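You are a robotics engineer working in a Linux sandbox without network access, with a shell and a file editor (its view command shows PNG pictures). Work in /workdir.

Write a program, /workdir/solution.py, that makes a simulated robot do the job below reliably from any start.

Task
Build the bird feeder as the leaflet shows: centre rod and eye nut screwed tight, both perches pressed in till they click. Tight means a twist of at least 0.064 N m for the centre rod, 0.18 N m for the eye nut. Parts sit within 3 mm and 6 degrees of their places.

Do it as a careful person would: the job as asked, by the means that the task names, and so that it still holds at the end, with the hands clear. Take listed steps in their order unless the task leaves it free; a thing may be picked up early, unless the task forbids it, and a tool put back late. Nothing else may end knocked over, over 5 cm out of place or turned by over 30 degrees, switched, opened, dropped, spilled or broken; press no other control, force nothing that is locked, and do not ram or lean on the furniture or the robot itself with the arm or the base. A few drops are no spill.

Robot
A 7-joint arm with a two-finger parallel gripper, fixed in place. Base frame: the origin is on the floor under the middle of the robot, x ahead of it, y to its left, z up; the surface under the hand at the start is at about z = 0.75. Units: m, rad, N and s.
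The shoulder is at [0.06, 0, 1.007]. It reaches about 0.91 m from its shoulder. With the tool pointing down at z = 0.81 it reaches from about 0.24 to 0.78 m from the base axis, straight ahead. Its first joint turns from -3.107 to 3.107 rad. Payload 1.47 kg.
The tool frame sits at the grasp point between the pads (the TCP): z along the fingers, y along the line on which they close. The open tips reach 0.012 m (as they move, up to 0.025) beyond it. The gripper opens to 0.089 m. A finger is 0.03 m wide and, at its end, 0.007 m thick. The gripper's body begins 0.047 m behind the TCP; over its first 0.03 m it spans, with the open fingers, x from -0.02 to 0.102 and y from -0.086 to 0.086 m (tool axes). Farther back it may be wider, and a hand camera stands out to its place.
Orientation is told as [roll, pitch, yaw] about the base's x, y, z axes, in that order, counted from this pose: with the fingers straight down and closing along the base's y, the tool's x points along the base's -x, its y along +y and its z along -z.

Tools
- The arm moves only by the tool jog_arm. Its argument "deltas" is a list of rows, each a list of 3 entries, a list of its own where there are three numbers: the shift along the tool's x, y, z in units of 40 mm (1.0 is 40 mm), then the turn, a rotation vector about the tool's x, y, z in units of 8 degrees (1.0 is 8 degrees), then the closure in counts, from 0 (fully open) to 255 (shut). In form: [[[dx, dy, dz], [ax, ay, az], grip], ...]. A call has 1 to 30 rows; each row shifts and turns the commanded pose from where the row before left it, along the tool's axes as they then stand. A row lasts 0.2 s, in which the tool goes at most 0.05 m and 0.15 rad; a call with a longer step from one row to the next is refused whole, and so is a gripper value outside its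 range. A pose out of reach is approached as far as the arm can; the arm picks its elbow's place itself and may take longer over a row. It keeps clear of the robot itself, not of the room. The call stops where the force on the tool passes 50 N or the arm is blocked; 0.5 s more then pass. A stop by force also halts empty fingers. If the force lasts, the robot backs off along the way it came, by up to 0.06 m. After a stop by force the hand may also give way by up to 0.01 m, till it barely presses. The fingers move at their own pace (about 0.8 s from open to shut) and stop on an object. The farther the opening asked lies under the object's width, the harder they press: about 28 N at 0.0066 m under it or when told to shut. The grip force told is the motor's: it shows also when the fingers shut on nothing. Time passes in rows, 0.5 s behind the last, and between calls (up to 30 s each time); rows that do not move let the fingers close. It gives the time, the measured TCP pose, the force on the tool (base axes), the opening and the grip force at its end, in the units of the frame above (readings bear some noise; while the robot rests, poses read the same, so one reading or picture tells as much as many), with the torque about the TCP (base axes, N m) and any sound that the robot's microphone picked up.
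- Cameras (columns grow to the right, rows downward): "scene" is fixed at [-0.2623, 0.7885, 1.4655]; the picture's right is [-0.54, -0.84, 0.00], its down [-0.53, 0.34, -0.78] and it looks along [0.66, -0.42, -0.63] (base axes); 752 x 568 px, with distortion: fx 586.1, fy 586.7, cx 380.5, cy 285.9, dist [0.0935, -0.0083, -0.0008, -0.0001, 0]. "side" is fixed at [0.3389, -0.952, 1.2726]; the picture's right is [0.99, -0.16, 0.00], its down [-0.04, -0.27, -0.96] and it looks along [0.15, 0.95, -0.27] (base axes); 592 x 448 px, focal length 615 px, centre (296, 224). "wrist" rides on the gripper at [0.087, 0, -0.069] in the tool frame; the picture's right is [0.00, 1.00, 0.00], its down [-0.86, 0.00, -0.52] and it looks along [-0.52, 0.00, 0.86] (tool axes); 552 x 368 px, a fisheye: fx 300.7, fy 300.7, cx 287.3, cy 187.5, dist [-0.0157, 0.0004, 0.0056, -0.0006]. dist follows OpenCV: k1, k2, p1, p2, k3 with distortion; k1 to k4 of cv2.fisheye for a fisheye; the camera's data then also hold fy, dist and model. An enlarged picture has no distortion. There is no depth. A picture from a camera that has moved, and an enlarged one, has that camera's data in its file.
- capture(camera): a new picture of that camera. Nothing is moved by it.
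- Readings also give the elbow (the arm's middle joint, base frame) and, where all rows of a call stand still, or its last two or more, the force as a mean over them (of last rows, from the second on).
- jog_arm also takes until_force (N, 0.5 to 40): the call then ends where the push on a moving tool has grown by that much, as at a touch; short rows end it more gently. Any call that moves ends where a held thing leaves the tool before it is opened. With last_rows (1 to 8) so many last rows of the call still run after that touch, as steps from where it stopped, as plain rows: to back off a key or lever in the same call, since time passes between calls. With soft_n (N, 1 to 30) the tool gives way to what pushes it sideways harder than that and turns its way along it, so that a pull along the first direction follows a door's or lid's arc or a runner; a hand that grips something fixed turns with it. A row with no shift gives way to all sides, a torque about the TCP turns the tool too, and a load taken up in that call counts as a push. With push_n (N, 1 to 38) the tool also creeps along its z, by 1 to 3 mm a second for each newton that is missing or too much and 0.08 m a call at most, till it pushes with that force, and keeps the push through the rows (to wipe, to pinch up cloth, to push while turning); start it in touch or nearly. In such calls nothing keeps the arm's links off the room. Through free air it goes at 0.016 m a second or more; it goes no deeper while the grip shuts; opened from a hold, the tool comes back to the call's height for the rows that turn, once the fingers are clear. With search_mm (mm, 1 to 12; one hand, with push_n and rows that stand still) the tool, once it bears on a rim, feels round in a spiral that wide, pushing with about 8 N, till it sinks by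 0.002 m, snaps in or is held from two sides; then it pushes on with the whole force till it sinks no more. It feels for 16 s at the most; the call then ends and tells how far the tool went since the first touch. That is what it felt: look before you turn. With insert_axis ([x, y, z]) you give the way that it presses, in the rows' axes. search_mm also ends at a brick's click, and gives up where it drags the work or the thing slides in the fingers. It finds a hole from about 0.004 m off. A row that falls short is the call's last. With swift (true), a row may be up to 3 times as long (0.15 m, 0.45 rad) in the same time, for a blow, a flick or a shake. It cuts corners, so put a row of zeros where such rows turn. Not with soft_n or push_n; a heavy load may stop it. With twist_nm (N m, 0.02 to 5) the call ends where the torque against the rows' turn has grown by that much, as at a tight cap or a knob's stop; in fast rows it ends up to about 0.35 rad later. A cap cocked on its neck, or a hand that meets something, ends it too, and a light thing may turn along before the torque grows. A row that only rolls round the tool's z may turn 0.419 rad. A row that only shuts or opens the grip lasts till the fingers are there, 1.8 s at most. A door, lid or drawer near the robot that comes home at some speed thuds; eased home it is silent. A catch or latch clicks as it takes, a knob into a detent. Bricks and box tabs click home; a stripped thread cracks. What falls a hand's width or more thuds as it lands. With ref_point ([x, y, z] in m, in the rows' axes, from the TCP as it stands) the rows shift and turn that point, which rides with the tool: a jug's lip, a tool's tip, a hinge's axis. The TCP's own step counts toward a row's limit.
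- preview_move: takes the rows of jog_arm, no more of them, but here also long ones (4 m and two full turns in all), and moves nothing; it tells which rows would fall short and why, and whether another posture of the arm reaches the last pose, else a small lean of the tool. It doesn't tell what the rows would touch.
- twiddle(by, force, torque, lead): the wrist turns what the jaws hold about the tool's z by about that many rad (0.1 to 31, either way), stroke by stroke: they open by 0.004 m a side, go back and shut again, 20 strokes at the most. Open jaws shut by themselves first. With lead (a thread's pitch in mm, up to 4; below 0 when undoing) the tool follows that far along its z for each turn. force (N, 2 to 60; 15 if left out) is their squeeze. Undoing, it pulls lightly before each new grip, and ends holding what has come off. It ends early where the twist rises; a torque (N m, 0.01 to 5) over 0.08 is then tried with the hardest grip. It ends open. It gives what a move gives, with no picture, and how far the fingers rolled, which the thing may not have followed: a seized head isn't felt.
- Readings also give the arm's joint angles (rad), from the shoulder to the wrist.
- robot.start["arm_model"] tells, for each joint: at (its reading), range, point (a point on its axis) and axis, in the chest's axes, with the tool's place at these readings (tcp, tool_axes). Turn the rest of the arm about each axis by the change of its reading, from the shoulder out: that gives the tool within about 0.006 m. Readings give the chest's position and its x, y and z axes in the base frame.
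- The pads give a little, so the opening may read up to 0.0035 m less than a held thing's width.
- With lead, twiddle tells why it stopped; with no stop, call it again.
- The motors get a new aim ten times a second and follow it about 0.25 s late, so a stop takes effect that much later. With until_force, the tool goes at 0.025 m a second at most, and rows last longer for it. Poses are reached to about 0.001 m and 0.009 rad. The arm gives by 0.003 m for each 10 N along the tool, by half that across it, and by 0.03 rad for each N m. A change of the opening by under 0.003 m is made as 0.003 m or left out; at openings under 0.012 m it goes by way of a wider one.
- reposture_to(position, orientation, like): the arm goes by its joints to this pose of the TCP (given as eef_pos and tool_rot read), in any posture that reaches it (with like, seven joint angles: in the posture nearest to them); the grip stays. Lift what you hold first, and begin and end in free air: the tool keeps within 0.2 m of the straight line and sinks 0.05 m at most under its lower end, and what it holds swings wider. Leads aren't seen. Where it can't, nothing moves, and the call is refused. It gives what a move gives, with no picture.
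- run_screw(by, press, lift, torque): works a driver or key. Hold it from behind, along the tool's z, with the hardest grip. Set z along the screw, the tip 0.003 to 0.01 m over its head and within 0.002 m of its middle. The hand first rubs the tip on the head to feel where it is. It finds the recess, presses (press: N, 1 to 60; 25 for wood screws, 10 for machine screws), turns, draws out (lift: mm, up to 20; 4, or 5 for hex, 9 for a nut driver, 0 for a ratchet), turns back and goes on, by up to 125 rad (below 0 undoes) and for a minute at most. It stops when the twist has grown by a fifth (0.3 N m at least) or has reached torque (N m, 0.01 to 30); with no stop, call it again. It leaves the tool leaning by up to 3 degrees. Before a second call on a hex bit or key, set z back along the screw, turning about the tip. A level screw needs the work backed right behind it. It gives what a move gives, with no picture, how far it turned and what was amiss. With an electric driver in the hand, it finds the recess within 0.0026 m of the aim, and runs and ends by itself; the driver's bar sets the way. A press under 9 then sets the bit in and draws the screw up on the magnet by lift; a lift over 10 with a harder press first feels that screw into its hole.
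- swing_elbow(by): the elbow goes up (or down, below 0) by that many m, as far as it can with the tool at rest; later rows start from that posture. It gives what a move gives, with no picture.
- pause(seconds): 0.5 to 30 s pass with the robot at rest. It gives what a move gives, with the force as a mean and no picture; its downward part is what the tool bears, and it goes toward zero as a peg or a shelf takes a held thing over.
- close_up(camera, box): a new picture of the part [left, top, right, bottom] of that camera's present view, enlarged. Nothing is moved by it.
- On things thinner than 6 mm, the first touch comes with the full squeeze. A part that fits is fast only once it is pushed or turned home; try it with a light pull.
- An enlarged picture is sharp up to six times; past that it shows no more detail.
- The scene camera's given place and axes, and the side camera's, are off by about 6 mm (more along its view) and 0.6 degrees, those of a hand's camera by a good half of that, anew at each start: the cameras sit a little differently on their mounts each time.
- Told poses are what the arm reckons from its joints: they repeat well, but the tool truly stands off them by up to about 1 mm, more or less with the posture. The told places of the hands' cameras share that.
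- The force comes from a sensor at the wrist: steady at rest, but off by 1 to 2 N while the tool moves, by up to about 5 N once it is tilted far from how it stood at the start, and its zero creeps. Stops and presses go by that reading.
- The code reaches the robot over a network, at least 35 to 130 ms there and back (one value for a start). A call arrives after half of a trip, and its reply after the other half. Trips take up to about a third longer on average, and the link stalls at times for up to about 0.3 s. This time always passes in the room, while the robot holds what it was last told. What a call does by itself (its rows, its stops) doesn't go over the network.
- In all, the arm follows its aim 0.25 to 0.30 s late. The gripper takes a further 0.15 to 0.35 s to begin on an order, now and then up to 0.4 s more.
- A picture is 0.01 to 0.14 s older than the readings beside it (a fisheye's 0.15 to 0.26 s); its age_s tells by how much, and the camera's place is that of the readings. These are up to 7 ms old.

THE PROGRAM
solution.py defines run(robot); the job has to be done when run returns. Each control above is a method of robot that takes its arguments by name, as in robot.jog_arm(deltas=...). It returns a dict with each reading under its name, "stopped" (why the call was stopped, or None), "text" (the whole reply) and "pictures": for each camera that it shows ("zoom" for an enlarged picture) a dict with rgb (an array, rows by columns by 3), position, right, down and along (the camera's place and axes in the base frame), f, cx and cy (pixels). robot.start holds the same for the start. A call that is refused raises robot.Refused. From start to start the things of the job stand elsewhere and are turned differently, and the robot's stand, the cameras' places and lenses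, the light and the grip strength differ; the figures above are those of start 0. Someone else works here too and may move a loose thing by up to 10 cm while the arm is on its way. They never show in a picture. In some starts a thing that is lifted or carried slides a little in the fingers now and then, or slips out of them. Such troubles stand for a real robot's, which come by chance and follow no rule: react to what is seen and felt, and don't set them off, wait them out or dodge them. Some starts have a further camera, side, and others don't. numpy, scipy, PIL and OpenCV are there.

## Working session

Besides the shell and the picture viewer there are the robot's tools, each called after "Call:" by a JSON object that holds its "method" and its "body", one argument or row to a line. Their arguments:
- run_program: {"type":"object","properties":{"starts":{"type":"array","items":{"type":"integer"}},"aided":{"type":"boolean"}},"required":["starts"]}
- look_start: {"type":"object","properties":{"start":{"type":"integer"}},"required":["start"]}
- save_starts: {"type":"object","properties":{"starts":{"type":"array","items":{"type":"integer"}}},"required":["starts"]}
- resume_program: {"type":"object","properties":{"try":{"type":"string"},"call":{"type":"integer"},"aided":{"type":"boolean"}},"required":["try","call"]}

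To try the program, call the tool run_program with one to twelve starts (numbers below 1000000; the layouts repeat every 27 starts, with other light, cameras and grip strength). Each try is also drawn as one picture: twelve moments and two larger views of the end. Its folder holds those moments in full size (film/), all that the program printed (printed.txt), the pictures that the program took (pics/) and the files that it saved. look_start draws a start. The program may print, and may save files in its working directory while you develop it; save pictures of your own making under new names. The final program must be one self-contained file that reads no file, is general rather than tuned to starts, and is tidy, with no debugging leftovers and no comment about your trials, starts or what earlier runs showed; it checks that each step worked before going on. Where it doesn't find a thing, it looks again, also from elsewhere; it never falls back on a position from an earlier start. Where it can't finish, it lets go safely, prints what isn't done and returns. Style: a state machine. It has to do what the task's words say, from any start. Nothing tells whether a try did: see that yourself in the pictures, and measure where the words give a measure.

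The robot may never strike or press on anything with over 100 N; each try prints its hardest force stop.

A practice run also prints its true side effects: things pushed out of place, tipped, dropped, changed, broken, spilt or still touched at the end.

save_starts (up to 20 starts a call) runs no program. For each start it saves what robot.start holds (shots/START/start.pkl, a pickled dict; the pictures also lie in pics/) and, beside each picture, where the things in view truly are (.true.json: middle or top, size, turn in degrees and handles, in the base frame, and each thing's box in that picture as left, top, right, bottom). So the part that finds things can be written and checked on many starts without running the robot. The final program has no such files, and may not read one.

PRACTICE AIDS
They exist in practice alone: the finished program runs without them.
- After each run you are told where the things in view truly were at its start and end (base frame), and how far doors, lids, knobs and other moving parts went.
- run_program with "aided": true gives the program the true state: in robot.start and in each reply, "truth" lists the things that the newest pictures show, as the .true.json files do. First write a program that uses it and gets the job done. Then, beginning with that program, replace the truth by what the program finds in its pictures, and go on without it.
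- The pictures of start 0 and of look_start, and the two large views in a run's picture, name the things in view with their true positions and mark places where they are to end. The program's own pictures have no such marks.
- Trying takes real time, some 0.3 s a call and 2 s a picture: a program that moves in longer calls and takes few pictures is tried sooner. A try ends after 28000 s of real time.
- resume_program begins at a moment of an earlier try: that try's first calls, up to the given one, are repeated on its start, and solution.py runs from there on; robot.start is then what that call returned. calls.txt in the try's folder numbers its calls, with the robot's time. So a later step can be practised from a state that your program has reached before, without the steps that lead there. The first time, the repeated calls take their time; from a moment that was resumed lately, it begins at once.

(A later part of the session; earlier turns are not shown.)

View /workdir/runs/053_start8106/film.png

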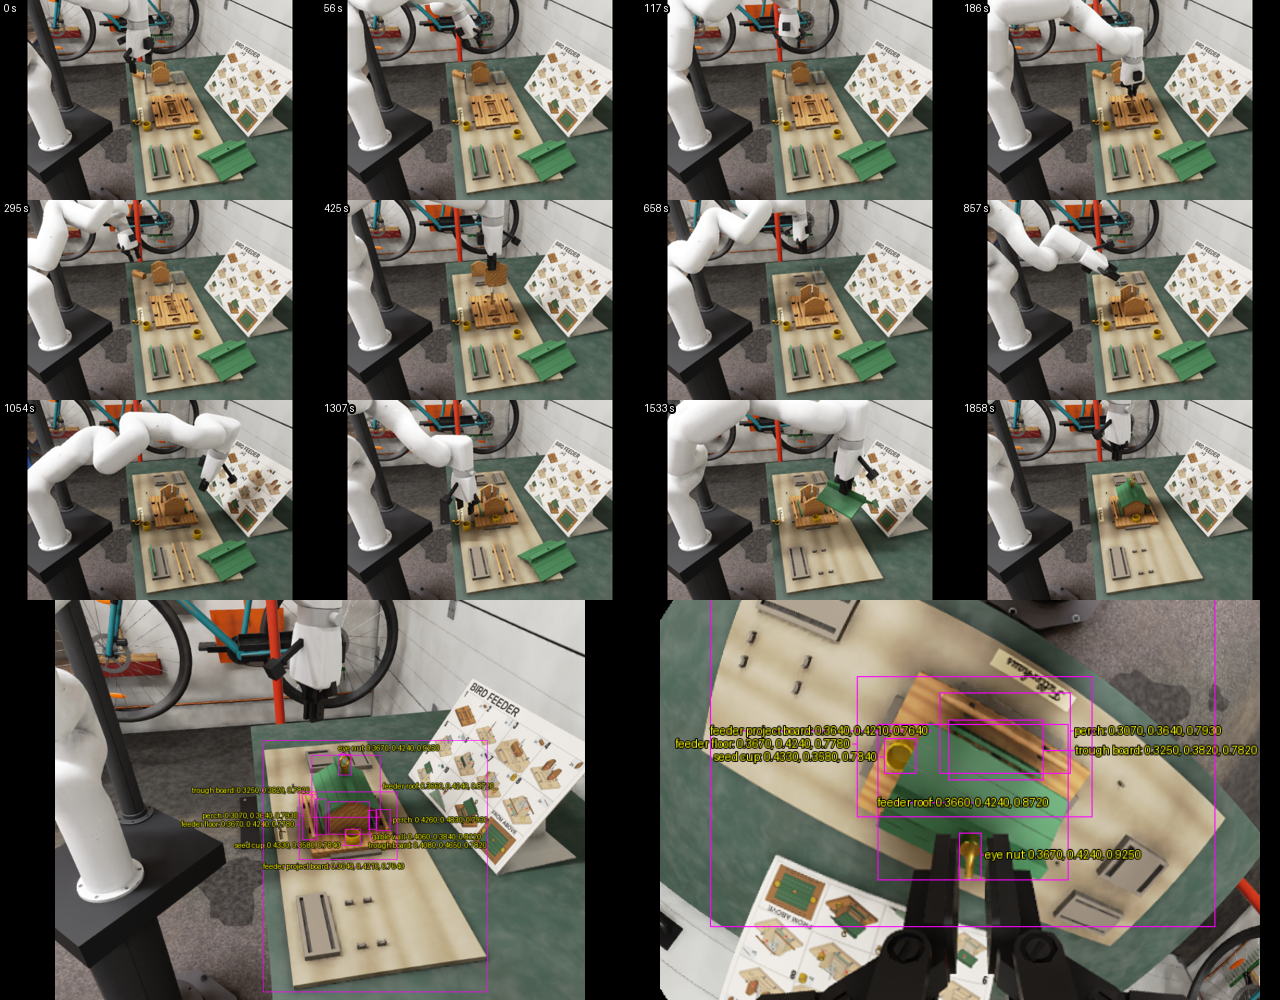

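Call:
{"method": "run_program", "body": {
  "starts": [8111,8112,8113,8114,8115,8119]
}}

```text
start 8111: the program ran to its end; ended at 1302 s after 844 calls; force stops 0; side effects: none; picture: runs/054_start8111/film.png
truly, at the start (base frame, m): seed wedge middle [0.069, 0.426, 0.78], turned 96.0 degrees; gable wall middle [0.159, 0.548, 0.82], turned -45.0 degrees; clear pane middle [0.253, 0.585, 0.796], turned -45.0 degrees; trough board middle [0.52, 0.011, 0.78], turned -45.0 degrees; seed cup middle [0.432, 0.003, 0.766], turned -42.0 degrees; gable wall middle [0.216, 0.491, 0.82], turned 135.0 degrees; clear pane middle [0.281, 0.614, 0.796], turned -45.0 degrees; trough board middle [0.548, 0.039, 0.78], turned -45.0 degrees; seed cup middle [0.602, -0.046, 0.778], turned 155.0 degrees; feeder roof middle [0.725, 0.159, 0.786], turned -43.0 degrees; centre rod middle [0.205, 0.368, 0.835], turned -45.0 degrees; perch middle [0.59, 0.067, 0.775], turned -45.0 degrees; perch middle [0.616, 0.093, 0.775], turned -45.0 degrees; eye nut middle [0.258, 0.45, 0.769], turned 60.0 degrees; feeder floor middle [0.403, 0.318, 0.778], turned -45.0 degrees; feeder project board middle [0.4, 0.315, 0.764], turned -45.0 degrees
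truly, at the end (base frame, m): seed wedge middle [0.403, 0.318, 0.786], turned 134.0 degrees; gable wall middle [0.364, 0.359, 0.822], turned -46.0 degrees; clear pane middle [0.427, 0.342, 0.824], turned -46.0 degrees; trough board middle [0.361, 0.278, 0.782], turned -46.0 degrees; seed cup middle [0.469, 0.251, 0.784], turned -120.0 degrees; gable wall middle [0.442, 0.278, 0.822], turned 134.0 degrees; clear pane middle [0.378, 0.295, 0.824], turned -46.0 degrees; trough board middle [0.445, 0.36, 0.782], turned -46.0 degrees; seed cup middle [0.338, 0.386, 0.784], turned -24.0 degrees; feeder roof middle [0.403, 0.318, 0.872], turned -46.0 degrees; centre rod middle [0.403, 0.318, 0.842], turned -46.0 degrees; perch middle [0.343, 0.26, 0.793], turned -46.0 degrees; perch middle [0.463, 0.377, 0.793], turned -46.0 degrees; eye nut middle [0.403, 0.318, 0.925], turned -95.0 degrees; feeder floor middle [0.403, 0.318, 0.778], turned -46.0 degrees; feeder project board middle [0.4, 0.315, 0.764], turned -45.0 degrees
Centre rod: tight at 0.14 N m.
First perch: it has clicked.
Second perch: it has clicked.
Eye nut: tight at 0.27 N m.
The bird feeder is built.

start 8112: the program ran to its end; ended at 1851 s after 1130 calls; force stops 0; side effects: none; picture: runs/054_start8112/film.png
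truly, at the start (base frame, m): seed wedge middle [0.322, 0.261, 0.78], turned 61.0 degrees; gable wall middle [0.45, 0.275, 0.82], turned -90.0 degrees; clear pane middle [0.543, 0.235, 0.796], turned -90.0 degrees; trough board middle [0.325, -0.36, 0.78], turned -90.0 degrees; seed cup middle [0.365, -0.222, 0.778], turned -143.0 degrees; gable wall middle [0.45, 0.195, 0.82], turned 90.0 degrees; clear pane middle [0.583, 0.235, 0.796], turned -90.0 degrees; trough board middle [0.365, -0.36, 0.78], turned -90.0 degrees; seed cup middle [0.321, 0.001, 0.778], turned -1.0 degrees; feeder roof middle [0.593, -0.376, 0.784], turned -101.0 degrees; centre rod middle [0.355, 0.115, 0.835], turned -90.0 degrees; perch middle [0.415, -0.37, 0.775], turned -90.0 degrees; perch middle [0.451, -0.37, 0.775], turned -90.0 degrees; eye nut middle [0.592, -0.166, 0.769], turned 10.0 degrees
truly, at the end (base frame, m): seed wedge middle [0.459, -0.06, 0.786], turned -90.0 degrees; gable wall middle [0.459, -0.003, 0.822], turned -90.0 degrees; clear pane middle [0.493, -0.059, 0.824], turned -90.0 degrees; trough board middle [0.4, -0.06, 0.782], turned -90.0 degrees; seed cup middle [0.459, 0.034, 0.784], turned 81.0 degrees; gable wall middle [0.459, -0.116, 0.822], turned 90.0 degrees; clear pane middle [0.425, -0.059, 0.824], turned -90.0 degrees; trough board middle [0.518, -0.06, 0.782], turned -90.0 degrees; seed cup middle [0.459, -0.154, 0.784], turned -69.0 degrees; feeder roof middle [0.459, -0.06, 0.872], turned -90.0 degrees; centre rod middle [0.459, -0.06, 0.842], turned -40.0 degrees; perch middle [0.375, -0.06, 0.793], turned -90.0 degrees; perch middle [0.543, -0.06, 0.793], turned -90.0 degrees; eye nut middle [0.459, -0.06, 0.925], turned 33.0 degrees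; feeder floor middle [0.459, -0.06, 0.778], turned -90.0 degrees; feeder project board middle [0.455, -0.06, 0.764], turned -90.0 degrees
Centre rod: it slipped out of the fingers.
Centre rod: tight at 0.14 N m.
First gable wall: it slipped out of the fingers.
First perch: it has clicked.
Second perch: it has clicked.
Eye nut: tight at 0.29 N m.
The bird feeder is built.

start 8113: the program ran to its end; ended at 1454 s after 958 calls; force stops 0; side effects: none; picture: runs/054_start8113/film.png
truly, at the start (base frame, m): seed wedge middle [0.066, 0.476, 0.78], turned 149.0 degrees; gable wall middle [0.088, 0.619, 0.82], turned -45.0 degrees; clear pane middle [0.182, 0.656, 0.796], turned -45.0 degrees; trough board middle [0.449, 0.081, 0.78], turned -45.0 degrees; seed cup middle [0.282, 0.213, 0.778], turned -141.0 degrees; gable wall middle [0.145, 0.562, 0.82], turned 135.0 degrees; clear pane middle [0.211, 0.684, 0.796], turned -45.0 degrees; trough board middle [0.477, 0.11, 0.78], turned -45.0 degrees; seed cup middle [0.477, 0.445, 0.778], turned -42.0 degrees; feeder roof middle [0.663, 0.204, 0.787], turned -140.0 degrees; centre rod middle [0.134, 0.438, 0.835], turned -45.0 degrees; perch middle [0.52, 0.138, 0.775], turned -45.0 degrees; perch middle [0.545, 0.163, 0.775], turned -45.0 degrees; eye nut middle [0.286, 0.677, 0.765], turned 146.0 degrees; feeder floor middle [0.332, 0.389, 0.778], turned -45.0 degrees; feeder project board middle [0.329, 0.385, 0.764], turned -45.0 degrees
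truly, at the end (base frame, m): seed wedge middle [0.333, 0.39, 0.786], turned -45.0 degrees; gable wall middle [0.293, 0.43, 0.822], turned -45.0 degrees; clear pane middle [0.358, 0.413, 0.824], turned -45.0 degrees; trough board middle [0.291, 0.348, 0.782], turned 135.0 degrees; seed cup middle [0.267, 0.456, 0.784], turned 98.0 degrees; gable wall middle [0.373, 0.35, 0.822], turned 135.0 degrees; clear pane middle [0.309, 0.366, 0.824], turned -45.0 degrees; trough board middle [0.374, 0.431, 0.782], turned 135.0 degrees; seed cup middle [0.4, 0.323, 0.784], turned -150.0 degrees; feeder roof middle [0.333, 0.389, 0.872], turned 135.0 degrees; centre rod middle [0.333, 0.39, 0.842], turned -45.0 degrees; perch middle [0.273, 0.33, 0.793], turned -45.0 degrees; perch middle [0.392, 0.449, 0.793], turned -45.0 degrees; eye nut middle [0.333, 0.39, 0.925], turned 67.0 degrees; feeder floor middle [0.333, 0.39, 0.778], turned -45.0 degrees; feeder project board middle [0.329, 0.385, 0.764], turned -45.0 degrees
Centre rod: tight at 0.15 N m.
Second seed cup: it has moved.
Second seed cup: it is not where it was.
First perch: it has clicked.
Second perch: it has clicked.
Eye nut: tight at 0.28 N m.
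The bird feeder is built.

start 8114: the program ran to its end; ended at 1437 s after 928 calls; force stops 0; side effects: none; picture: runs/054_start8114/film.png
truly, at the start (base frame, m): seed wedge middle [0.281, 0.624, 0.78], turned 37.0 degrees; gable wall middle [0.124, 0.654, 0.82], turned -45.0 degrees; clear pane middle [0.218, 0.692, 0.796], turned -45.0 degrees; trough board middle [0.484, 0.117, 0.78], turned -45.0 degrees; seed cup middle [0.254, 0.256, 0.766], turned -43.0 degrees; gable wall middle [0.18, 0.597, 0.82], turned 135.0 degrees; clear pane middle [0.246, 0.72, 0.796], turned -45.0 degrees; trough board middle [0.513, 0.145, 0.78], turned -45.0 degrees; seed cup middle [0.332, 0.234, 0.778], turned 94.0 degrees; feeder roof middle [0.624, 0.323, 0.79], turned -138.0 degrees; centre rod middle [0.17, 0.474, 0.835], turned -45.0 degrees; perch middle [0.555, 0.173, 0.775], turned -45.0 degrees; perch middle [0.581, 0.199, 0.775], turned -45.0 degrees; eye nut middle [0.192, 0.341, 0.763], turned -5.0 degrees; feeder floor middle [0.368, 0.424, 0.778], turned -45.0 degrees; feeder project board middle [0.364, 0.421, 0.764], turned -45.0 degrees
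truly, at the end (base frame, m): seed wedge middle [0.368, 0.424, 0.786], turned -45.0 degrees; gable wall middle [0.329, 0.464, 0.822], turned -45.0 degrees; clear pane middle [0.392, 0.449, 0.824], turned -45.0 degrees; trough board middle [0.326, 0.383, 0.782], turned 135.0 degrees; seed cup middle [0.434, 0.357, 0.784], turned 163.0 degrees; gable wall middle [0.408, 0.384, 0.822], turned 134.0 degrees; clear pane middle [0.344, 0.4, 0.824], turned -46.0 degrees; trough board middle [0.41, 0.466, 0.782], turned 135.0 degrees; seed cup middle [0.302, 0.49, 0.784], turned -58.0 degrees; feeder roof middle [0.368, 0.424, 0.872], turned 135.0 degrees; centre rod middle [0.368, 0.424, 0.842], turned 15.0 degrees; perch middle [0.309, 0.365, 0.793], turned -45.0 degrees; perch middle [0.428, 0.483, 0.793], turned -45.0 degrees; eye nut middle [0.368, 0.424, 0.925], turned 79.0 degrees; feeder floor middle [0.368, 0.424, 0.778], turned -45.0 degrees; feeder project board middle [0.364, 0.421, 0.764], turned -45.0 degrees
Centre rod: tight at 0.14 N m.
First perch: it has clicked.
Second perch: it has clicked.
Eye nut: tight at 0.29 N m.
The bird feeder is built.

start 8115: the program ran to its end; ended at 1388 s after 879 calls; force stops 0; side effects: none; picture: runs/054_start8115/film.png
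truly, at the start (base frame, m): seed wedge middle [0.081, 0.585, 0.779], turned 131.0 degrees; gable wall middle [0.159, 0.548, 0.82], turned -45.0 degrees; clear pane middle [0.253, 0.585, 0.796], turned -45.0 degrees; trough board middle [0.52, 0.011, 0.78], turned -45.0 degrees; seed cup middle [0.605, 0.303, 0.778], turned 124.0 degrees; gable wall middle [0.216, 0.491, 0.82], turned 135.0 degrees; clear pane middle [0.281, 0.614, 0.796], turned -45.0 degrees; trough board middle [0.548, 0.039, 0.78], turned -45.0 degrees; seed cup middle [0.437, 0.13, 0.778], turned -42.0 degrees; feeder roof middle [0.689, 0.213, 0.784], turned 138.0 degrees; centre rod middle [0.205, 0.368, 0.835], turned -45.0 degrees; perch middle [0.59, 0.067, 0.775], turned -45.0 degrees; perch middle [0.616, 0.093, 0.775], turned -45.0 degrees; eye nut middle [0.436, 0.525, 0.76], turned -127.0 degrees; feeder floor middle [0.403, 0.318, 0.778], turned -45.0 degrees; feeder project board middle [0.4, 0.315, 0.764], turned -45.0 degrees
truly, at the end (base frame, m): seed wedge middle [0.403, 0.318, 0.786], turned -45.0 degrees; gable wall middle [0.364, 0.358, 0.822], turned -46.0 degrees; clear pane middle [0.428, 0.342, 0.824], turned -46.0 degrees; trough board middle [0.361, 0.276, 0.782], turned -45.0 degrees; seed cup middle [0.469, 0.25, 0.784], turned -57.0 degrees; gable wall middle [0.443, 0.278, 0.822], turned 135.0 degrees; clear pane middle [0.38, 0.293, 0.824], turned -46.0 degrees; trough board middle [0.445, 0.359, 0.782], turned -45.0 degrees; seed cup middle [0.337, 0.384, 0.784], turned 152.0 degrees; feeder roof middle [0.403, 0.318, 0.872], turned -46.0 degrees; centre rod middle [0.403, 0.318, 0.842], turned -46.0 degrees; perch middle [0.344, 0.259, 0.793], turned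 135.0 degrees; perch middle [0.463, 0.377, 0.793], turned 135.0 degrees; eye nut middle [0.403, 0.318, 0.925], turned 62.0 degrees; feeder floor middle [0.403, 0.318, 0.778], turned -45.0 degrees; feeder project board middle [0.4, 0.315, 0.764], turned -45.0 degrees
Centre rod: tight at 0.14 N m.
First perch: it has clicked.
Second perch: it has clicked.
Roof: it has moved.
Eye nut: tight at 0.28 N m.
The bird feeder is built.

start 8119: the program ran to its end; ended at 1259 s after 868 calls; force stops 1, the hardest at 50 N; side effects: none; picture: runs/054_start8119/film.png
truly, at the start (base frame, m): seed wedge middle [0.051, 0.512, 0.78], turned 149.0 degrees; gable wall middle [0.159, 0.548, 0.82], turned -45.0 degrees; clear pane middle [0.253, 0.585, 0.796], turned -45.0 degrees; trough board middle [0.52, 0.011, 0.78], turned -45.0 degrees; seed cup middle [0.217, 0.31, 0.778], turned 55.0 degrees; gable wall middle [0.216, 0.491, 0.82], turned 135.0 degrees; clear pane middle [0.281, 0.614, 0.796], turned -45.0 degrees; trough board middle [0.548, 0.039, 0.78], turned -45.0 degrees; seed cup middle [0.327, 0.165, 0.778], turned -21.0 degrees; feeder roof middle [0.741, 0.164, 0.788], turned -71.0 degrees; centre rod middle [0.205, 0.368, 0.835], turned -45.0 degrees; perch middle [0.59, 0.067, 0.775], turned -45.0 degrees; perch middle [0.616, 0.093, 0.775], turned -45.0 degrees; eye nut middle [0.423, 0.511, 0.768], turned 151.0 degrees
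truly, at the end (base frame, m): seed wedge middle [0.402, 0.318, 0.786], turned 135.0 degrees; gable wall middle [0.362, 0.358, 0.822], turned -45.0 degrees; clear pane middle [0.426, 0.343, 0.824], turned -45.0 degrees; trough board middle [0.36, 0.276, 0.782], turned -45.0 degrees; seed cup middle [0.467, 0.252, 0.784], turned -13.0 degrees; gable wall middle [0.441, 0.279, 0.822], turned 135.0 degrees; clear pane middle [0.378, 0.295, 0.824], turned -45.0 degrees; trough board middle [0.443, 0.36, 0.782], turned -45.0 degrees; seed cup middle [0.336, 0.385, 0.784], turned -136.0 degrees; feeder roof middle [0.402, 0.318, 0.872], turned 135.0 degrees; centre rod middle [0.402, 0.318, 0.842], turned -45.0 degrees; perch middle [0.342, 0.259, 0.793], turned -45.0 degrees; perch middle [0.461, 0.378, 0.793], turned -45.0 degrees; eye nut middle [0.402, 0.318, 0.925], turned -94.0 degrees; feeder floor middle [0.402, 0.318, 0.778], turned -45.0 degrees; feeder project board middle [0.399, 0.315, 0.764], turned -45.0 degrees
Centre rod: tight at 0.13 N m.
First perch: it has clicked.
Second perch: it has clicked.
Eye nut: tight at 0.25 N m.
The bird feeder is built.
```

```bash
cd /workdir/runs; for s in 054_start8114 054_start8112 053_start8108 054_start8111; do echo == $s; grep -n -i "twiddle" $s/calls.txt | cut -c1-200; done; head -5 054_start8114/calls.txt | cut -c1-250; grep -n "def screw\|def twist\|twiddle" /workdir/solution.py
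```

```text
== 054_start8114
== 054_start8112
== 053_start8108
== 054_start8111
1 2.5 s jog_arm
2 3.3 s jog_arm
3 3.4 s close_up
4 7.0 s jog_arm
5 7.8 s jog_arm
968:    def twist(self):
2594:    def twist_on(self, angle, **options):
2613:    def screw(self):
```

View /workdir/runs/054_start8114/film.png

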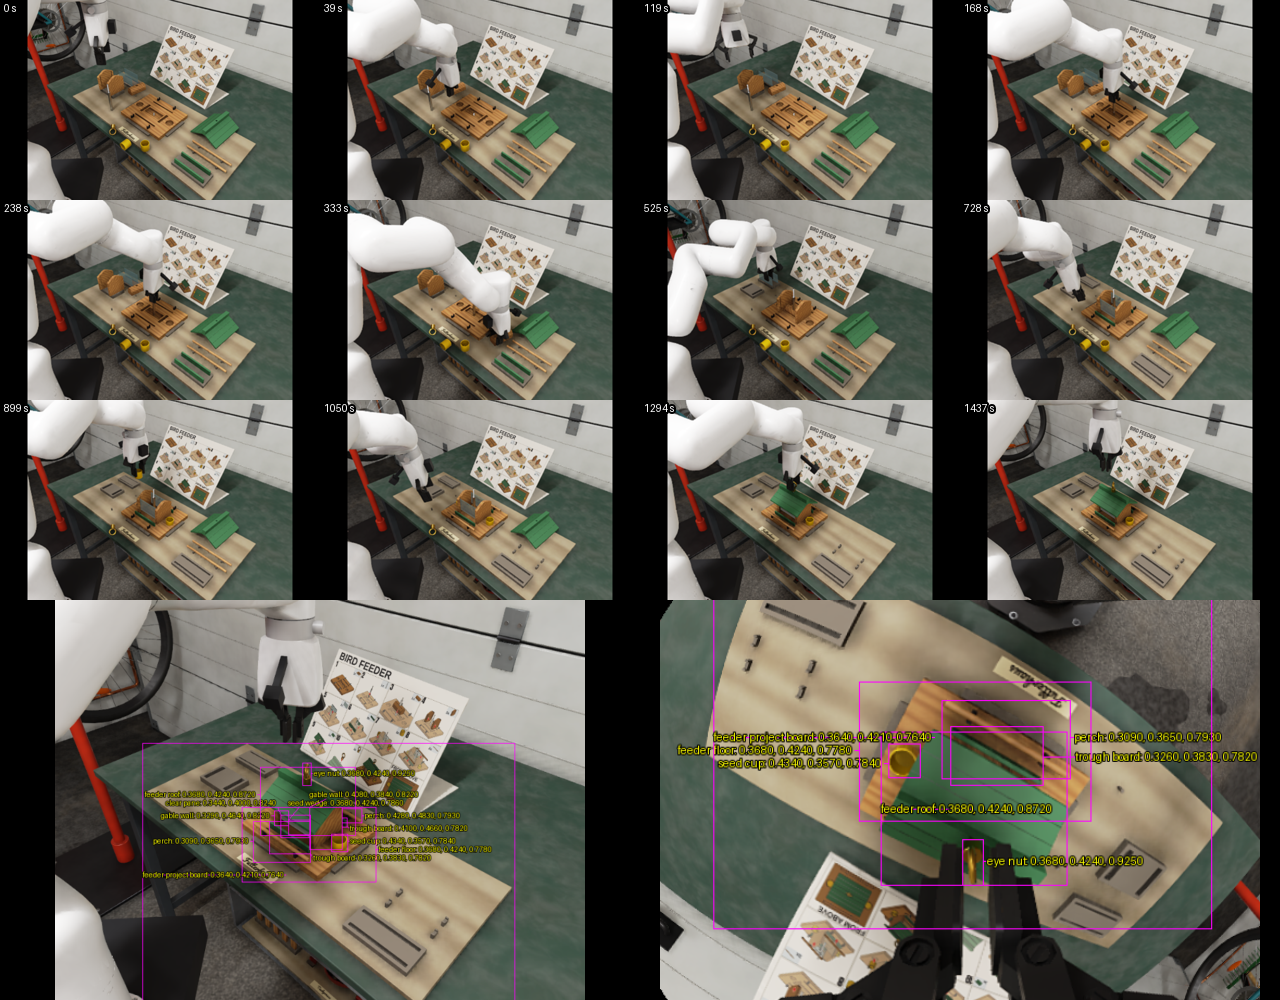

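```bash
cd /workdir; sed -n 2545,2700p solution.py; sed -n 940,1060p solution.py
```

```text
        seen = fit(PANE.shape, lying, self.views[:1], (2, 0.6, 2, 0.3, 0.7, 0.3), (), inverse(self.pilot.held) @ PADS)
        self.pilot.held = self.pilot.held @ shift(difference(lying, seen.pose)[:3] * X * (seen.share > 0.7))
        side = np.sign(target[1, 3])
        end = np.copysign(1, apply(inverse(self.bench.board), self.tool_for(target)[:3, 3])[0])
        higher = (0, 1, -1)[self.misses % 3]

        def pose(along, first, second):
            first, second = (np.array([x * 53.5, side * out, GROOVE_LIP - target[2, 3] + up + higher])
                             for x, (out, up) in ((end, first), (-end, second)))
            tilt = turn(np.cross(end * X, unit(first - second)))
            foot = target[:3, 3]
            return shift(foot + first + end * along * X) @ tilt @ shift(-foot - end * 53.5 * X) @ target

        for stage in ((-1.5, (3, 5), (3, 13)), (-1.5, (3, 0.6), (3, 8.6)), (-1.5, (-1.4, 0.6), (-1, 8.6)),
                      (-1.5, (-0.8, -3), (-0.8, 5)), (1.4, (0, -3), (3, 5)), (1.4, (0, -3.5), (3, 0.6)),
                      (1.4, (0, -3.5), (-1.5, 0.6)), (1.2, (0, -5), (-1.1, -4)), (0, (0, -9), (0, -9))):
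            if not self.guide([pose(*stage)], 4):
                raise Setback("it does not go in")
        self.guide([raised(target, -1)], 5)
        if self.height() > 9:
            raise Setback("it does not go in")
        return self.release

    def lower(self):
        """Lowers a part straight, and feels for the way where it meets a rim."""
        part, arm = self.part, self.arm
        for twist in rad([0, 0.5, -1, 1.5, -2]):
            arm.follow([raised(arm.aim, -self.height() - 1.5)], step=4, until_force=5)
            if self.height() < 3:
                return self.centre_grip if part.twist else self.release
            if self.height() > part.rim + 3:
                break
            arm.follow([about(apply(arm.aim @ self.pilot.held, (0, 0, 0)), twist * Z) @ arm.aim])
            arm.feel_for_hole(3)
        raise Setback("it does not go in")

    def centre_grip(self):
        """Takes a new grip on a part that stands on its thread, if it has slid off the axis of the hand."""
        arm = self.arm
        tool = arm.aim @ self.pilot.held @ self.plan.grip.pose
        self.bench.note(self.part, arm.pose @ self.pilot.held)
        self.pilot.load = None
        if np.dot(apart(arm.aim, tool), (1, 40)) > 2:
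            arm.set_gap(self.plan.take.opening)
            arm.move(tool, step=3)
            arm.set_gap(0)
            self.pilot.held = inverse(self.plan.grip.pose)
        return self.screw

    def twist_on(self, angle, **options):
        """Turns the held part on its thread. Says whether the twist stopped it."""
        arm = self.arm
        stopped = arm.follow([arm.aim @ shift(0, 0, share * angle / (2 * np.pi)) @ turn(Z * share * angle)
                              for share in (0.5, 1)], swing=0.2, **options)
        self.bench.note(self.part, arm.pose @ self.pilot.held)
        return stopped

    def grip_anew(self):
        """Lets go, takes the wrist half a turn back, and grips again at the height that the thread has reached."""
        arm = self.arm
        arm.set_gap(20 if self.part.kind is ROD else 44)
        self.slack = arm.twist
        back = raised(arm.aim, max(-self.height() - self.part.release - 1, 0))
        arm.move(*[back @ turn(-Z * np.pi * share) for share in (0.5, 1)], swing=0.4)
        arm.set_gap(0)
        if not self.grips_it():
            raise Setback("the fingers did not get it")

    def screw(self):
        """Turns the part by half turns, with a new grip after each, till it resists."""
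        while self.strokes < 36:
            self.strokes += 1
            if self.arm.joints[6] > 1.0:
                self.grip_anew()
            stopped = self.twist_on(min(1.5 - self.arm.joints[6], np.pi), twist_nm=0.04 + 0.35 * self.part.twist)
            if stopped:
                return self.tighten
        self.strokes = 0
        raise Setback("it does not come tight")

    def tighten(self):
        """Turns on in small steps till the twist is well over what is asked."""
        part, arm = self.part, self.arm
        for step in range(30):
            if arm.joints[6] > 2.4:
                self.grip_anew()
            self.twist_on(0.1)
            first = self.slack - arm.twist
            arm.rest(1)
            lasting = self.slack - arm.twist
            if lasting > 1.25 * part.twist + 0.01 or first > 2 * part.twist + 0.01:
                self.tell(f"tight at {max(first, lasting):.2f} N m")
                part.place = shift(part.place[:3, 3]) @ turn(Z * heading(part.pose[:3, 0]))
                return self.release
            if step > 1 and first < 0.035 + 0.1 * part.twist:
                break
        return self.screw

    def let_go(self, opening):
        self.arm.set_gap(opening)
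        self.pilot.load = None
        self.arm.rise(30, backed)

    def release(self):
        part = self.part
        part.pose, part.fast = raised(part.place, part.release * (part.kind is PERCH)), part.kind is not PERCH
        self.let_go(self.plan.put.opening)
        return self.press if part.kind is PERCH else self.check

    def press(self):
        """Presses a perch into its clips with the tips of the shut fingers, harder each time, till it clicks."""
        part, arm = self.part, self.arm
        tool = self.planner.touch(part, ON_PERCH)
        self.pilot.open_to(0)
        self.pilot.travel(raised(tool, 18))
        arm.trim()
        for force in (12, 20, 28, 35, 40):
            way = [raised(tool, 8), raised(tool, -3 - 0.6 * force)]
            if not arm.follow(way[force > 12:], step=1.5, until_force=force):
                raise Setback("it is not in its clips")
            height = (arm.pose - tool)[2, 3]
            if height < 1.6 and (arm.snapped or force == 40):
                self.tell("it has clicked" if arm.snapped else "it is pressed home")
                arm.snapped, part.fast, part.pose = False, True, part.place
                arm.rise(30)
                self.pilot.open_to(WIDE_OPEN)
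                return self.check
        raise Setback("it does not click")

    def check(self):
        """Looks, from more sides if need be, whether the part sits in its place."""
        part, bench, self.views = self.part, self.bench, []
        centre = apply(bench.board @ part.place, part.shape.centre)
        inward = heading(bench.board[:3, :3] @ -part.place[:3, 3]) if part.place[:2, 3].any() else heading(centre)
        for veer, slant in rad([(-40, 45), (40, 45), (0, 10), (100, 35)]):
            views = self.eyes.look_at(centre, part.shape, inward + veer, slant, 30)
            if views and not self.views:
                self.see_floor([self.eyes.close(apply(bench.board, FLOOR.corners), 5)], bench.things(FLOOR, BOARD))
                views += self.eyes.from_the_room(apply(bench.board @ part.place, part.shape.corners))
            self.views += views
            others = [*bench.things(part, FLOOR), (FLOOR, raised(bench.board, -1))]
            seen = self.fit_in_seat(part, bench.board @ part.place, (1, 1, 5, part.sway, 3, 1), others)
            bench.note(part, seen.pose)
            if seen.share > 0.55 and seen.length > 30 and part.sits():
                if part.kind is CUP:
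                    bench.note(part, self.right_way_round(seen.pose))
                part.fitted = part.sits()
                break
        if not part.fitted:
            raise Setback("it does not sit in its place")
        part.pose = part.place
        return self.check_walls if part.kind is PANE else self.choose

    def lean(self, wall):
        """How far the newest pictures show the eaves of a gable wall to stand out."""
        pose = self.bench.pose(wall)
    """Moves the tool to poses and keeps the newest readings."""

    ROW_SHIFT, ROW_TURN, ROWS = 40.0, rad(8), 30

    def __init__(self, robot):
        self.robot = robot
        self.reply = robot.start
        self.kinematics = Kinematics(robot.start)
        self.aim = self.pose
        self.closure = 0
        self.still = True
        self.snapped = False

    @property
    def pose(self):
        pose = shift(np.array(self.reply["eef_pos"]) * 1000)
        pose[:3, :3] = Rotation.from_euler("xyz", self.reply["tool_rot"]).as_matrix()
        return pose @ DOWN

    @property
    def gap(self):
        return self.reply["finger_gap"] * 1000

    @property
    def force(self):
        return np.array(self.reply.get("mean force", self.reply["wrist_force"]))

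    @property
    def twist(self):
        return np.array(self.reply["moment"]) @ self.pose[:3, 2]

    @property
    def joints(self):
        return np.array(self.reply["joint angles"])

    def body(self):
        """The upper arm, the forearm and the hand, as shapes with their poses."""
        shoulder, elbow = self.kinematics.points[0], np.array(self.reply["elbow"]) * 1000
        links = Shape().cylinder(shoulder, elbow, 65).cylinder(elbow, apply(self.pose, -290 * Z), 70)
        return [(links, np.eye(4)), (hand_shape(round(self.gap)), self.pose)]

    def call(self, control, **arguments):
        try:
            self.reply = getattr(self.robot, control)(**arguments)
        except self.robot.Refused as refusal:
            raise Refusal(f"{control} was refused: {refusal}") from refusal
        heard = " ".join(line for line in self.reply["text"].splitlines() if line.startswith("heard"))
        self.snapped |= "snap" in heard or "click" in heard
        if "left the tool" in (self.reply["stopped"] or ""):
            self.aim, self.still = self.pose, False
            raise Lost("it slipped out of the fingers")
        return self.reply["stopped"]

    def follow(self, waypoints, step=35.0, swing=0.13, **options):
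        """Goes straight from waypoint to waypoint. Returns why it stopped early, or None."""
        path = steps([self.aim, *waypoints], step, swing)
        for first in range(0, len(path) - 1, self.ROWS):
            piece = path[first:first + self.ROWS + 1]
            moves = [difference(a, b) for a, b in itertools.pairwise(piece)]
            rows = [[(move[:3] / self.ROW_SHIFT).tolist(), (move[3:] / self.ROW_TURN).tolist(), self.closure]
                    for move in moves]
            stopped = self.call("jog_arm", deltas=rows, **options)
            self.aim = piece[-1]
            self.still = apart(piece[-2], piece[-1])[0] + 100 * apart(piece[-2], piece[-1])[1] < 0.1
            if stopped:
                self.aim = self.nearest_on(piece)
                return stopped
        return None

    def nearest_on(self, path):
        """Where on a path that was cut short the commanded pose has stayed."""
        pose = self.pose
        poses = [between(a, b, share) for a, b in itertools.pairwise(path) for share in np.linspace(0, 1, 21)]
        nearest = min(poses, key=lambda other: np.dot(apart(pose, other), (1, 100)))
        return nearest if np.dot(apart(pose, nearest), (1, 100)) < 4 else pose

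    def move(self, *waypoints, step=35.0, **options):
        """Goes through free air."""
        stopped = self.follow(waypoints, step, **options)
        if stopped:
            raise Knock(f"the arm was stopped: {stopped}")
        distance, angle = apart(self.pose, self.aim)
        if distance > 1.5 or angle > 0.014:
            self.aim = self.pose
            if self.follow(waypoints[-1:], step, **options) or apart(self.pose, waypoints[-1])[0] > 4:
                self.aim = self.pose
                raise Short("the arm does not reach its aim")

    def over(self, pose, height, way=raised):
        """The pose so high over this one, or as high as the arm reaches."""
        while height > 0 and self.kinematics.solve(way(pose, height)) is None:
            height -= 5 if height < 40 else 15
        return way(pose, max(height, 0))

    def rise(self, height, way=raised):
        self.move(self.over(self.aim, height, way), step=6)

    def rest(self, rows=2, **options):
        return self.follow([self.aim] * rows, **options)

    def calm(self):
        """Lets the arm come to rest, for a picture or a reading."""
        if not self.still:
            self.rest(2)

    def trim(self):
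        """Takes the measured pose as the commanded one; only in free air."""
        self.calm()
        self.aim = self.pose

    def feel_for_hole(self, reach):
        """Presses down and feels round in a spiral till what is held sinks in."""
        self.call("jog_arm", deltas=[[[0, 0, 0], [0, 0, 0], self.closure]] * 3, push_n=10, search_mm=reach,
                  insert_axis=(-self.pose[2, :3]).tolist())
        self.aim = self.pose

    def set_gap(self, gap):
        self.closure = int(np.clip(round(255 * (1 - gap / WIDE_OPEN)), 0, 255))
        self.rest(1)

    def reposture(self, joints):
```

```bash
cd /workdir; awk '$2>150 && $2<290' runs/054_start8114/calls.txt | tr '\n' ';' | cut -c1-6000; echo; cat dev/mk.py | head -80; ls dev
```

```text
84 152.3 s jog_arm;85 153.5 s jog_arm;86 157.7 s jog_arm;87 159.3 s jog_arm;88 161.5 s jog_arm;89 162.9 s jog_arm;90 167.1 s jog_arm;91 168.3 s jog_arm;92 170.5 s jog_arm;93 171.3 s jog_arm;94 172.5 s jog_arm;95 177.1 s jog_arm;96 178.3 s jog_arm;97 180.6 s jog_arm;98 181.8 s jog_arm;99 186.0 s jog_arm;100 187.2 s jog_arm;101 189.6 s jog_arm;102 191.1 s jog_arm;103 195.7 s jog_arm;104 196.9 s jog_arm;105 199.1 s jog_arm;106 199.9 s jog_arm;107 201.3 s jog_arm;108 205.9 s jog_arm;109 207.9 s jog_arm;110 210.1 s jog_arm;111 211.7 s jog_arm;112 217.5 s jog_arm;113 219.5 s jog_arm;114 221.8 s jog_arm;115 222.6 s jog_arm;116 223.8 s jog_arm;117 228.4 s jog_arm;118 229.7 s jog_arm;119 231.9 s jog_arm;120 233.3 s jog_arm;121 237.9 s jog_arm;122 239.1 s jog_arm;123 241.3 s jog_arm;124 242.7 s jog_arm;125 246.5 s jog_arm;126 247.7 s jog_arm;127 250.0 s jog_arm;128 251.4 s jog_arm;129 255.2 s jog_arm;130 256.4 s jog_arm;131 258.6 s jog_arm;132 259.4 s jog_arm;133 261.1 s jog_arm;134 264.7 s jog_arm;135 265.7 s jog_arm;136 266.5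 s jog_arm;137 267.5 s jog_arm;138 268.4 s jog_arm;139 269.4 s jog_arm;140 270.2 s jog_arm;141 271.4 s jog_arm;142 273.0 s jog_arm;143 279.7 s jog_arm;144 284.7 s jog_arm;145 285.5 s jog_arm;146 285.6 s close_up;147 285.6 s close_up;148 285.8 s close_up;149 285.9 s close_up;

#!/usr/bin/env python
"""mk.py [--resume run:call[:state]] [--stop expr] [--start state] [extra.py ...] -> dev solution.py"""
import argparse,glob,base64,py_compile
ap=argparse.ArgumentParser(); ap.add_argument('--resume'); ap.add_argument('--stop',default=''); ap.add_argument('--start',default=''); ap.add_argument('extra',nargs='*'); a=ap.parse_args()
s=''.join(open(f).read() for f in sorted(glob.glob('/workdir/dev/src/*.py')))+open('/workdir/dev/harness.py').read()+''.join(open(f).read() for f in a.extra)
r=''
if a.resume:
    run,call,*st=a.resume.split(':'); f=sorted(glob.glob(f'/workdir/runs/{run}/ck_{int(call):04d}_{st[0] if st else "*"}.bin')); print(f); r=base64.b64encode(open(f[0],'rb').read()).decode()
open('/workdir/solution.py','w').write(s+f'\nSTOP={a.stop!r}\nSTART={a.start!r}\nRESUME={r!r}\n'); py_compile.compile('/workdir/solution.py',doraise=True)
core.py
data.py
e.py
e1.py
e60.py
e61.py
e62.py
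e63.py
e64.py
ed.py
harness.py
hunt2.py
jscan.py
memlog.sh
mk.py
mont.py
ms.py
noside.py
old
pc.py
probe_survey.py
pv.py
rp.py
sb.py
sh.py
slides.py
src
st.py
strip.py
t1.py
t10.py
t11.py
t12.py
t13.py
t14.py
t15.py
t16.py
t17.py
t2.py
t20.py
t21.py
t22.py
t23.py
t24.py
t25.py
t26.py
t27.py
t28.py
t29.py
t3.py
t30.py
t31.py
t32.py
t33.py
t34.py
t35.py
t36.py
t37.py
t38.py
t39.py
t4.py
t40.py
t41.py
t42.py
t43.py
t44.py
t45.py
t46.py
t47.py
t48.py
t49.py
t5.py
t50.py
t51.py
t52.py
t6.py
t7.py
t8.py
t9.py
x0.py
x1.py
x2.py
x3.py
x4.py
x_exp.py
```

```bash
cd /workdir; cmp solution.py dev/old/final_053.py && cat > solution.py <<'E'
def run(robot):
    s = robot.start
    print("at resume: moment", s["moment"], "gap", s["finger_gap"], "joint7", s["joint angles"][6], "z", s["eef_pos"][2])
    r = robot.capture(camera="scene")
    for t in r.get("truth", []):
        if "rod" in str(t):
            print(t)
E
awk '$2>150 && $2<520' runs/054_start8112/calls.txt | tr '\n' ';' | sed 's/ s jog_arm//g' | cut -c1-6000
```

```text
84 157.1;85 158.4 s reposture_to;86 159.2;87 160.3;88 160.4 s close_up;89 164.0;90 164.8;91 164.9 s close_up;92 170.6;93 171.4;94 171.5 s close_up;95 178.5;96 179.3;97 179.4 s close_up;98 183.1;99 183.9;100 184.0 s close_up;101 189.7;102 190.5;103 190.6 s close_up;104 199.9;105 201.6;106 202.4;107 203.4;108 203.5 s close_up;109 206.5;110 207.7;111 209.3;112 210.4;113 210.4 s close_up;114 210.6 s close_up;115 210.7 s close_up;116 217.6;117 218.4;118 219.8;119 220.8;120 220.9 s close_up;121 221.0 s close_up;122 221.2 s close_up;123 222.6;124 226.9;125 228.2;126 229.8;127 236.5;128 238.2;129 239.0;130 239.1 s close_up;131 242.6;132 243.4;133 243.5 s close_up;134 249.6;135 250.4;136 250.4 s close_up;137 256.1;138 262.6;139 263.6;140 264.6;141 264.7 s close_up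;142 267.4;143 268.8;144 270.5;145 271.5;146 271.7 s close_up;147 271.8 s close_up;148 271.9 s close_up;149 275.0;150 275.9;151 277.3;152 278.3;153 278.4 s close_up;154 278.5 s close_up;155 278.6 s close_up;156 278.8 s close_up;157 281.4;158 286.4;159 287.7;160 289.9;161 291.1;162 295.8;163 297.0;164 299.2;165 300.6;166 306.4;167 308.5;168 310.7;169 311.5;170 312.7;171 316.9;172 318.2;173 320.6;174 322.0;175 327.0;176 329.1;177 331.3;178 332.5;179 338.3;180 340.5;181 342.8;182 343.6;183 344.8;184 350.3;185 352.6;186 354.9;187 356.1;188 360.3;189 361.5;190 363.8;191 365.2;192 369.9;193 371.1;194 373.4;195 374.3;196 375.5;197 380.6;198 382.6;199 384.8;200 386.3;201 390.1;202 391.3;203 393.5;204 394.9;205 399.5;206 400.5;207 401.4;208 402.4;209 403.2;210 404.3;211 405.1;212 406.1;213 406.9;214 408.5;215 410.1;216 411.0;217 417.7;218 423.3;219 424.1;220 424.2 s close_up;221 424.3 s close_up;222 424.5 s close_up;223 424.6 s close_up;224 431.1;225 432.5 s reposture_to;226 433.3;227 434.3;228 434.4 s close_up;229 438.3;230 439.1;231 439.2 s close_up;232 443.9;233 450.6;234 454.6;235 455.7;236 456.7;237 456.8 s close_up;238 459.6;239 460.8;240 461.6;241 463.3;242 464.3;243 464.4 s close_up;244 464.5 s close_up;245 464.6 s close_up;246 471.7;247 477.0;248 478.5 s reposture_to;249 479.3;250 480.9;251 481.9;252 482.0 s close_up;253 482.1 s close_up;254 482.2 s close_up;255 482.3 s close_up;256 489.1;257 491.8;258 492.6;259 495.3;260 496.1;261 497.3;262 498.9;263 502.2;264 503.3;265 504.3;266 504.5 s close_up;267 504.6 s close_up;268 504.7 s close_up;269 504.8 s close_up;270 511.0;271 511.8;272 513.1 s reposture_to;273 514.1;274 515.1;275 515.3 s close_up;276 518.9;277 519.7;278 519.8 s close_up;
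```

Call:
{"method": "resume_program", "body": {
  "try": "054_start8114",
  "call": 140,
  "aided": true
}}

```text
start 8114: the program ran to its end; ended at 270 s after 1 calls; force stops 0; side effects: bf rod is still touched; picture: runs/055_start8114/film.png
truly, at the start (base frame, m): seed wedge middle [0.281, 0.624, 0.78], turned 37.0 degrees; gable wall middle [0.124, 0.654, 0.82], turned -45.0 degrees; clear pane middle [0.218, 0.692, 0.796], turned -45.0 degrees; trough board middle [0.484, 0.117, 0.78], turned -45.0 degrees; seed cup middle [0.254, 0.256, 0.766], turned -43.0 degrees; gable wall middle [0.18, 0.597, 0.82], turned 135.0 degrees; clear pane middle [0.246, 0.72, 0.796], turned -45.0 degrees; trough board middle [0.513, 0.145, 0.78], turned -45.0 degrees; seed cup middle [0.332, 0.234, 0.778], turned 94.0 degrees; feeder roof middle [0.624, 0.323, 0.79], turned -138.0 degrees; centre rod middle [0.17, 0.474, 0.835], turned -45.0 degrees; perch middle [0.555, 0.173, 0.775], turned -45.0 degrees; perch middle [0.581, 0.199, 0.775], turned -45.0 degrees; eye nut middle [0.192, 0.341, 0.763], turned -5.0 degrees; feeder floor middle [0.368, 0.424, 0.778], turned -45.0 degrees; feeder project board middle [0.364, 0.421, 0.764], turned -45.0 degrees
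truly, at the end (base frame, m): seed wedge middle [0.281, 0.624, 0.78], turned 37.0 degrees; gable wall middle [0.124, 0.654, 0.82], turned -45.0 degrees; clear pane middle [0.218, 0.692, 0.796], turned -45.0 degrees; trough board middle [0.484, 0.117, 0.78], turned -45.0 degrees; seed cup middle [0.254, 0.256, 0.766], turned -43.0 degrees; gable wall middle [0.18, 0.598, 0.82], turned 135.0 degrees; clear pane middle [0.246, 0.72, 0.796], turned -45.0 degrees; trough board middle [0.513, 0.145, 0.78], turned -45.0 degrees; seed cup middle [0.332, 0.234, 0.778], turned 94.0 degrees; feeder roof middle [0.624, 0.323, 0.79], turned -138.0 degrees; centre rod middle [0.369, 0.424, 0.842], turned 15.0 degrees; perch middle [0.555, 0.173, 0.775], turned -45.0 degrees; perch middle [0.581, 0.199, 0.775], turned -45.0 degrees; eye nut middle [0.191, 0.341, 0.762], turned -4.0 degrees; feeder floor middle [0.369, 0.424, 0.778], turned -45.0 degrees; feeder project board middle [0.364, 0.421, 0.764], turned -45.0 degrees
at resume: moment [-0.01, 0.05, 0.12] gap 0.0116 joint7 0.899 z 0.8731
{'name': 'centre rod', 'centre': [0.369, 0.424, 0.842], 'size': [0.012, 0.012, 0.147], 'yaw': 15.0, 'tilt': 0, 'foot_top_z': [0.768, 0.915]}
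```

Call:
{"method": "resume_program", "body": {
  "try": "054_start8112",
  "call": 213,
  "aided": true
}}

```text
start 8112: the program ran to its end; ended at 407 s after 1 calls; force stops 0; side effects: bf rod is still touched; picture: runs/056_start8112/film.png
truly, at the start (base frame, m): seed wedge middle [0.322, 0.261, 0.78], turned 61.0 degrees; gable wall middle [0.45, 0.275, 0.82], turned -90.0 degrees; clear pane middle [0.543, 0.235, 0.796], turned -90.0 degrees; trough board middle [0.325, -0.36, 0.78], turned -90.0 degrees; seed cup middle [0.365, -0.222, 0.778], turned -143.0 degrees; gable wall middle [0.45, 0.195, 0.82], turned 90.0 degrees; clear pane middle [0.583, 0.235, 0.796], turned -90.0 degrees; trough board middle [0.365, -0.36, 0.78], turned -90.0 degrees; seed cup middle [0.321, 0.001, 0.778], turned -1.0 degrees; feeder roof middle [0.593, -0.376, 0.784], turned -101.0 degrees; centre rod middle [0.355, 0.115, 0.835], turned -90.0 degrees; perch middle [0.415, -0.37, 0.775], turned -90.0 degrees; perch middle [0.451, -0.37, 0.775], turned -90.0 degrees; eye nut middle [0.592, -0.166, 0.769], turned 10.0 degrees
truly, at the end (base frame, m): seed wedge middle [0.322, 0.261, 0.78], turned 61.0 degrees; gable wall middle [0.45, 0.275, 0.82], turned -90.0 degrees; clear pane middle [0.543, 0.235, 0.796], turned -90.0 degrees; trough board middle [0.325, -0.36, 0.78], turned -90.0 degrees; seed cup middle [0.365, -0.222, 0.778], turned -143.0 degrees; gable wall middle [0.45, 0.195, 0.82], turned 90.0 degrees; clear pane middle [0.583, 0.235, 0.796], turned -90.0 degrees; trough board middle [0.365, -0.36, 0.78], turned -90.0 degrees; seed cup middle [0.321, 0.001, 0.778], turned -1.0 degrees; feeder roof middle [0.593,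 -0.376, 0.784], turned -101.0 degrees; centre rod middle [0.459, -0.059, 0.842], turned -40.0 degrees; perch middle [0.415, -0.37, 0.775], turned -90.0 degrees; perch middle [0.451, -0.37, 0.775], turned -90.0 degrees; eye nut middle [0.592, -0.166, 0.769], turned 10.0 degrees; feeder floor middle [0.459, -0.059, 0.778], turned -90.0 degrees; feeder project board middle [0.455, -0.06, 0.764], turned -90.0 degrees
at resume: moment [-0.03, -0.05, 0.11] gap 0.0122 joint7 1.45 z 0.8752
{'name': 'centre rod', 'centre': [0.459, -0.059, 0.842], 'size': [0.012, 0.012, 0.147], 'yaw': -40.0, 'tilt': 0, 'foot_top_z': [0.768, 0.915]}
```

```bash
cd /workdir; cp dev/old/final_053.py solution.py; md5sum solution.py runs/053_start8105/solution.py runs/054_start8119/solution.py; python3 -m py_compile solution.py && echo compiles; grep -n -i -E "open\(|truth|pickle|imwrite|imread|np\.load|np\.save|import os|debug|trial|earlier run|start [0-9]" solution.py; echo ---; grep -n "print(" solution.py; echo ---; grep -n "#" solution.py | grep -v "# -----" | head -60; tail -70 solution.py
```

```text
93232c3debf7f2c8163205f65fb30c0c  solution.py
93232c3debf7f2c8163205f65fb30c0c  runs/053_start8105/solution.py
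93232c3debf7f2c8163205f65fb30c0c  runs/054_start8119/solution.py
compiles
---
2116:        print(f"{(self.part.name if self.part else 'feeder floor').capitalize()}: {news}.")
2803:        print(f"Not done: {', '.join(missing)}." if missing else "The bird feeder is built.")
---
19:# Geometry
300:# The kit and the gripper. The board's frame lies on its top, under the middle of the feeder floor;
301:# x points to the rack of the trough boards. A part's frame lies in the middle of its foot.
647:# Fitting shapes to pictures
871:# The arm
1102:# Finding things
1418:# The bench, and ways across it
1601:# The cameras
1754:# Choosing grips
2090:# The job, as a state machine: each state does one step, checks it and returns the next state
2118:    # ---- getting to know the bench ----
2211:    # ---- fetching a part ----
2508:    # ---- putting it in ----
2739:    # ---- trouble, and the end ----
    # ---- trouble, and the end ----

    def recover(self):
        """Gets the hand clear after a setback, and picks the step to go on with."""
        arm, pilot, part = self.arm, self.pilot, self.part
        if self.holding():
            self.misses += 1
            arm.rise(np.clip(part.rim + 15 - self.height(), 5, 160))
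            if self.misses % 3 == 0 and not part.near(part.pose, part.rack):
                self.turn_back()
                return self.carry
            return self.measure
        if pilot.load is not None:
            self.bench.note(part, self.bench.laid_flat(part.kind, arm.pose @ pilot.held))
            self.trouble = Lost(self.trouble)
        self.let_go(max(arm.gap, self.plan.take.opening if self.plan else WIDE_OPEN))
        if part is None:
            return self.find_board
        if part.pose is None or isinstance(self.trouble, Lost):
            return self.search
        return self.review if isinstance(self.trouble, Knock) else self.locate

    def review(self):
        """Looks whether a knock has moved the board."""
        if self.eyes.go_over(0):
            view = self.eyes.close(apply(self.bench.board, FLOOR.corners), 40)
            self.see_floor([view], self.bench.things(FLOOR, BOARD), far=True)
        return self.locate

    def turn_back(self):
        """Changes the plan, so that the part goes back to where it was taken from, and counts the move as failed."""
        self.part.fumbled.append(self.plan.grip.pose)
        self.part.visited.append(apply(self.plan.settled, self.part.shape.centre))
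        self.adopt(self.plan._replace(put=self.plan.take, settled=self.plan.take.pose, final=False))

    def give_up(self):
        """Puts back what is in the fingers, and lets go."""
        if self.holding():
            with contextlib.suppress(*self.TROUBLES):
                self.arm.rise(40)
                self.turn_back()
                self.carry()
            with contextlib.suppress(*self.TROUBLES):
                self.arm.follow([raised(self.arm.aim, -self.height() - 8)], step=3, until_force=3)
        with contextlib.suppress(*self.TROUBLES):
            self.let_go(max(self.arm.gap, self.plan.take.opening if self.plan else WIDE_OPEN))
        self.tell("given up")
        return self.report

    def inspect(self):
        """Has a last look at the feeder from above, and goes back to a part that has left its place."""
        bench, views = self.bench, []
        for azimuth in rad([60, 120]):
            if self.eyes.go_to_see(apply(bench.board, 50 * Z), 380, heading(bench.board[:3, 0]) + azimuth, rad(25)):
                views.append(self.eyes.close(apply(bench.board, ball(50 * Z, 150)), 0))
        self.see_floor(views, bench.things(FLOOR, BOARD))
        for part in bench.parts:
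            seen = fit(part.shape, bench.pose(part), views, (1, 1, 1, 1, 1, 1), bench.things(part, FLOOR))
            if seen.length > 40 and seen.share < 0.3 and not part.doubted:
                part.fitted, part.doubted = False, True
        return self.report if all(part.fitted for part in bench.parts) else self.choose

    def report(self):
        missing = [part.name for part in self.bench.parts if not part.fitted]
        print(f"Not done: {', '.join(missing)}." if missing else "The bird feeder is built.")


def run(robot):
    builder = Builder(robot)
    builder.work(builder.find_board)
```

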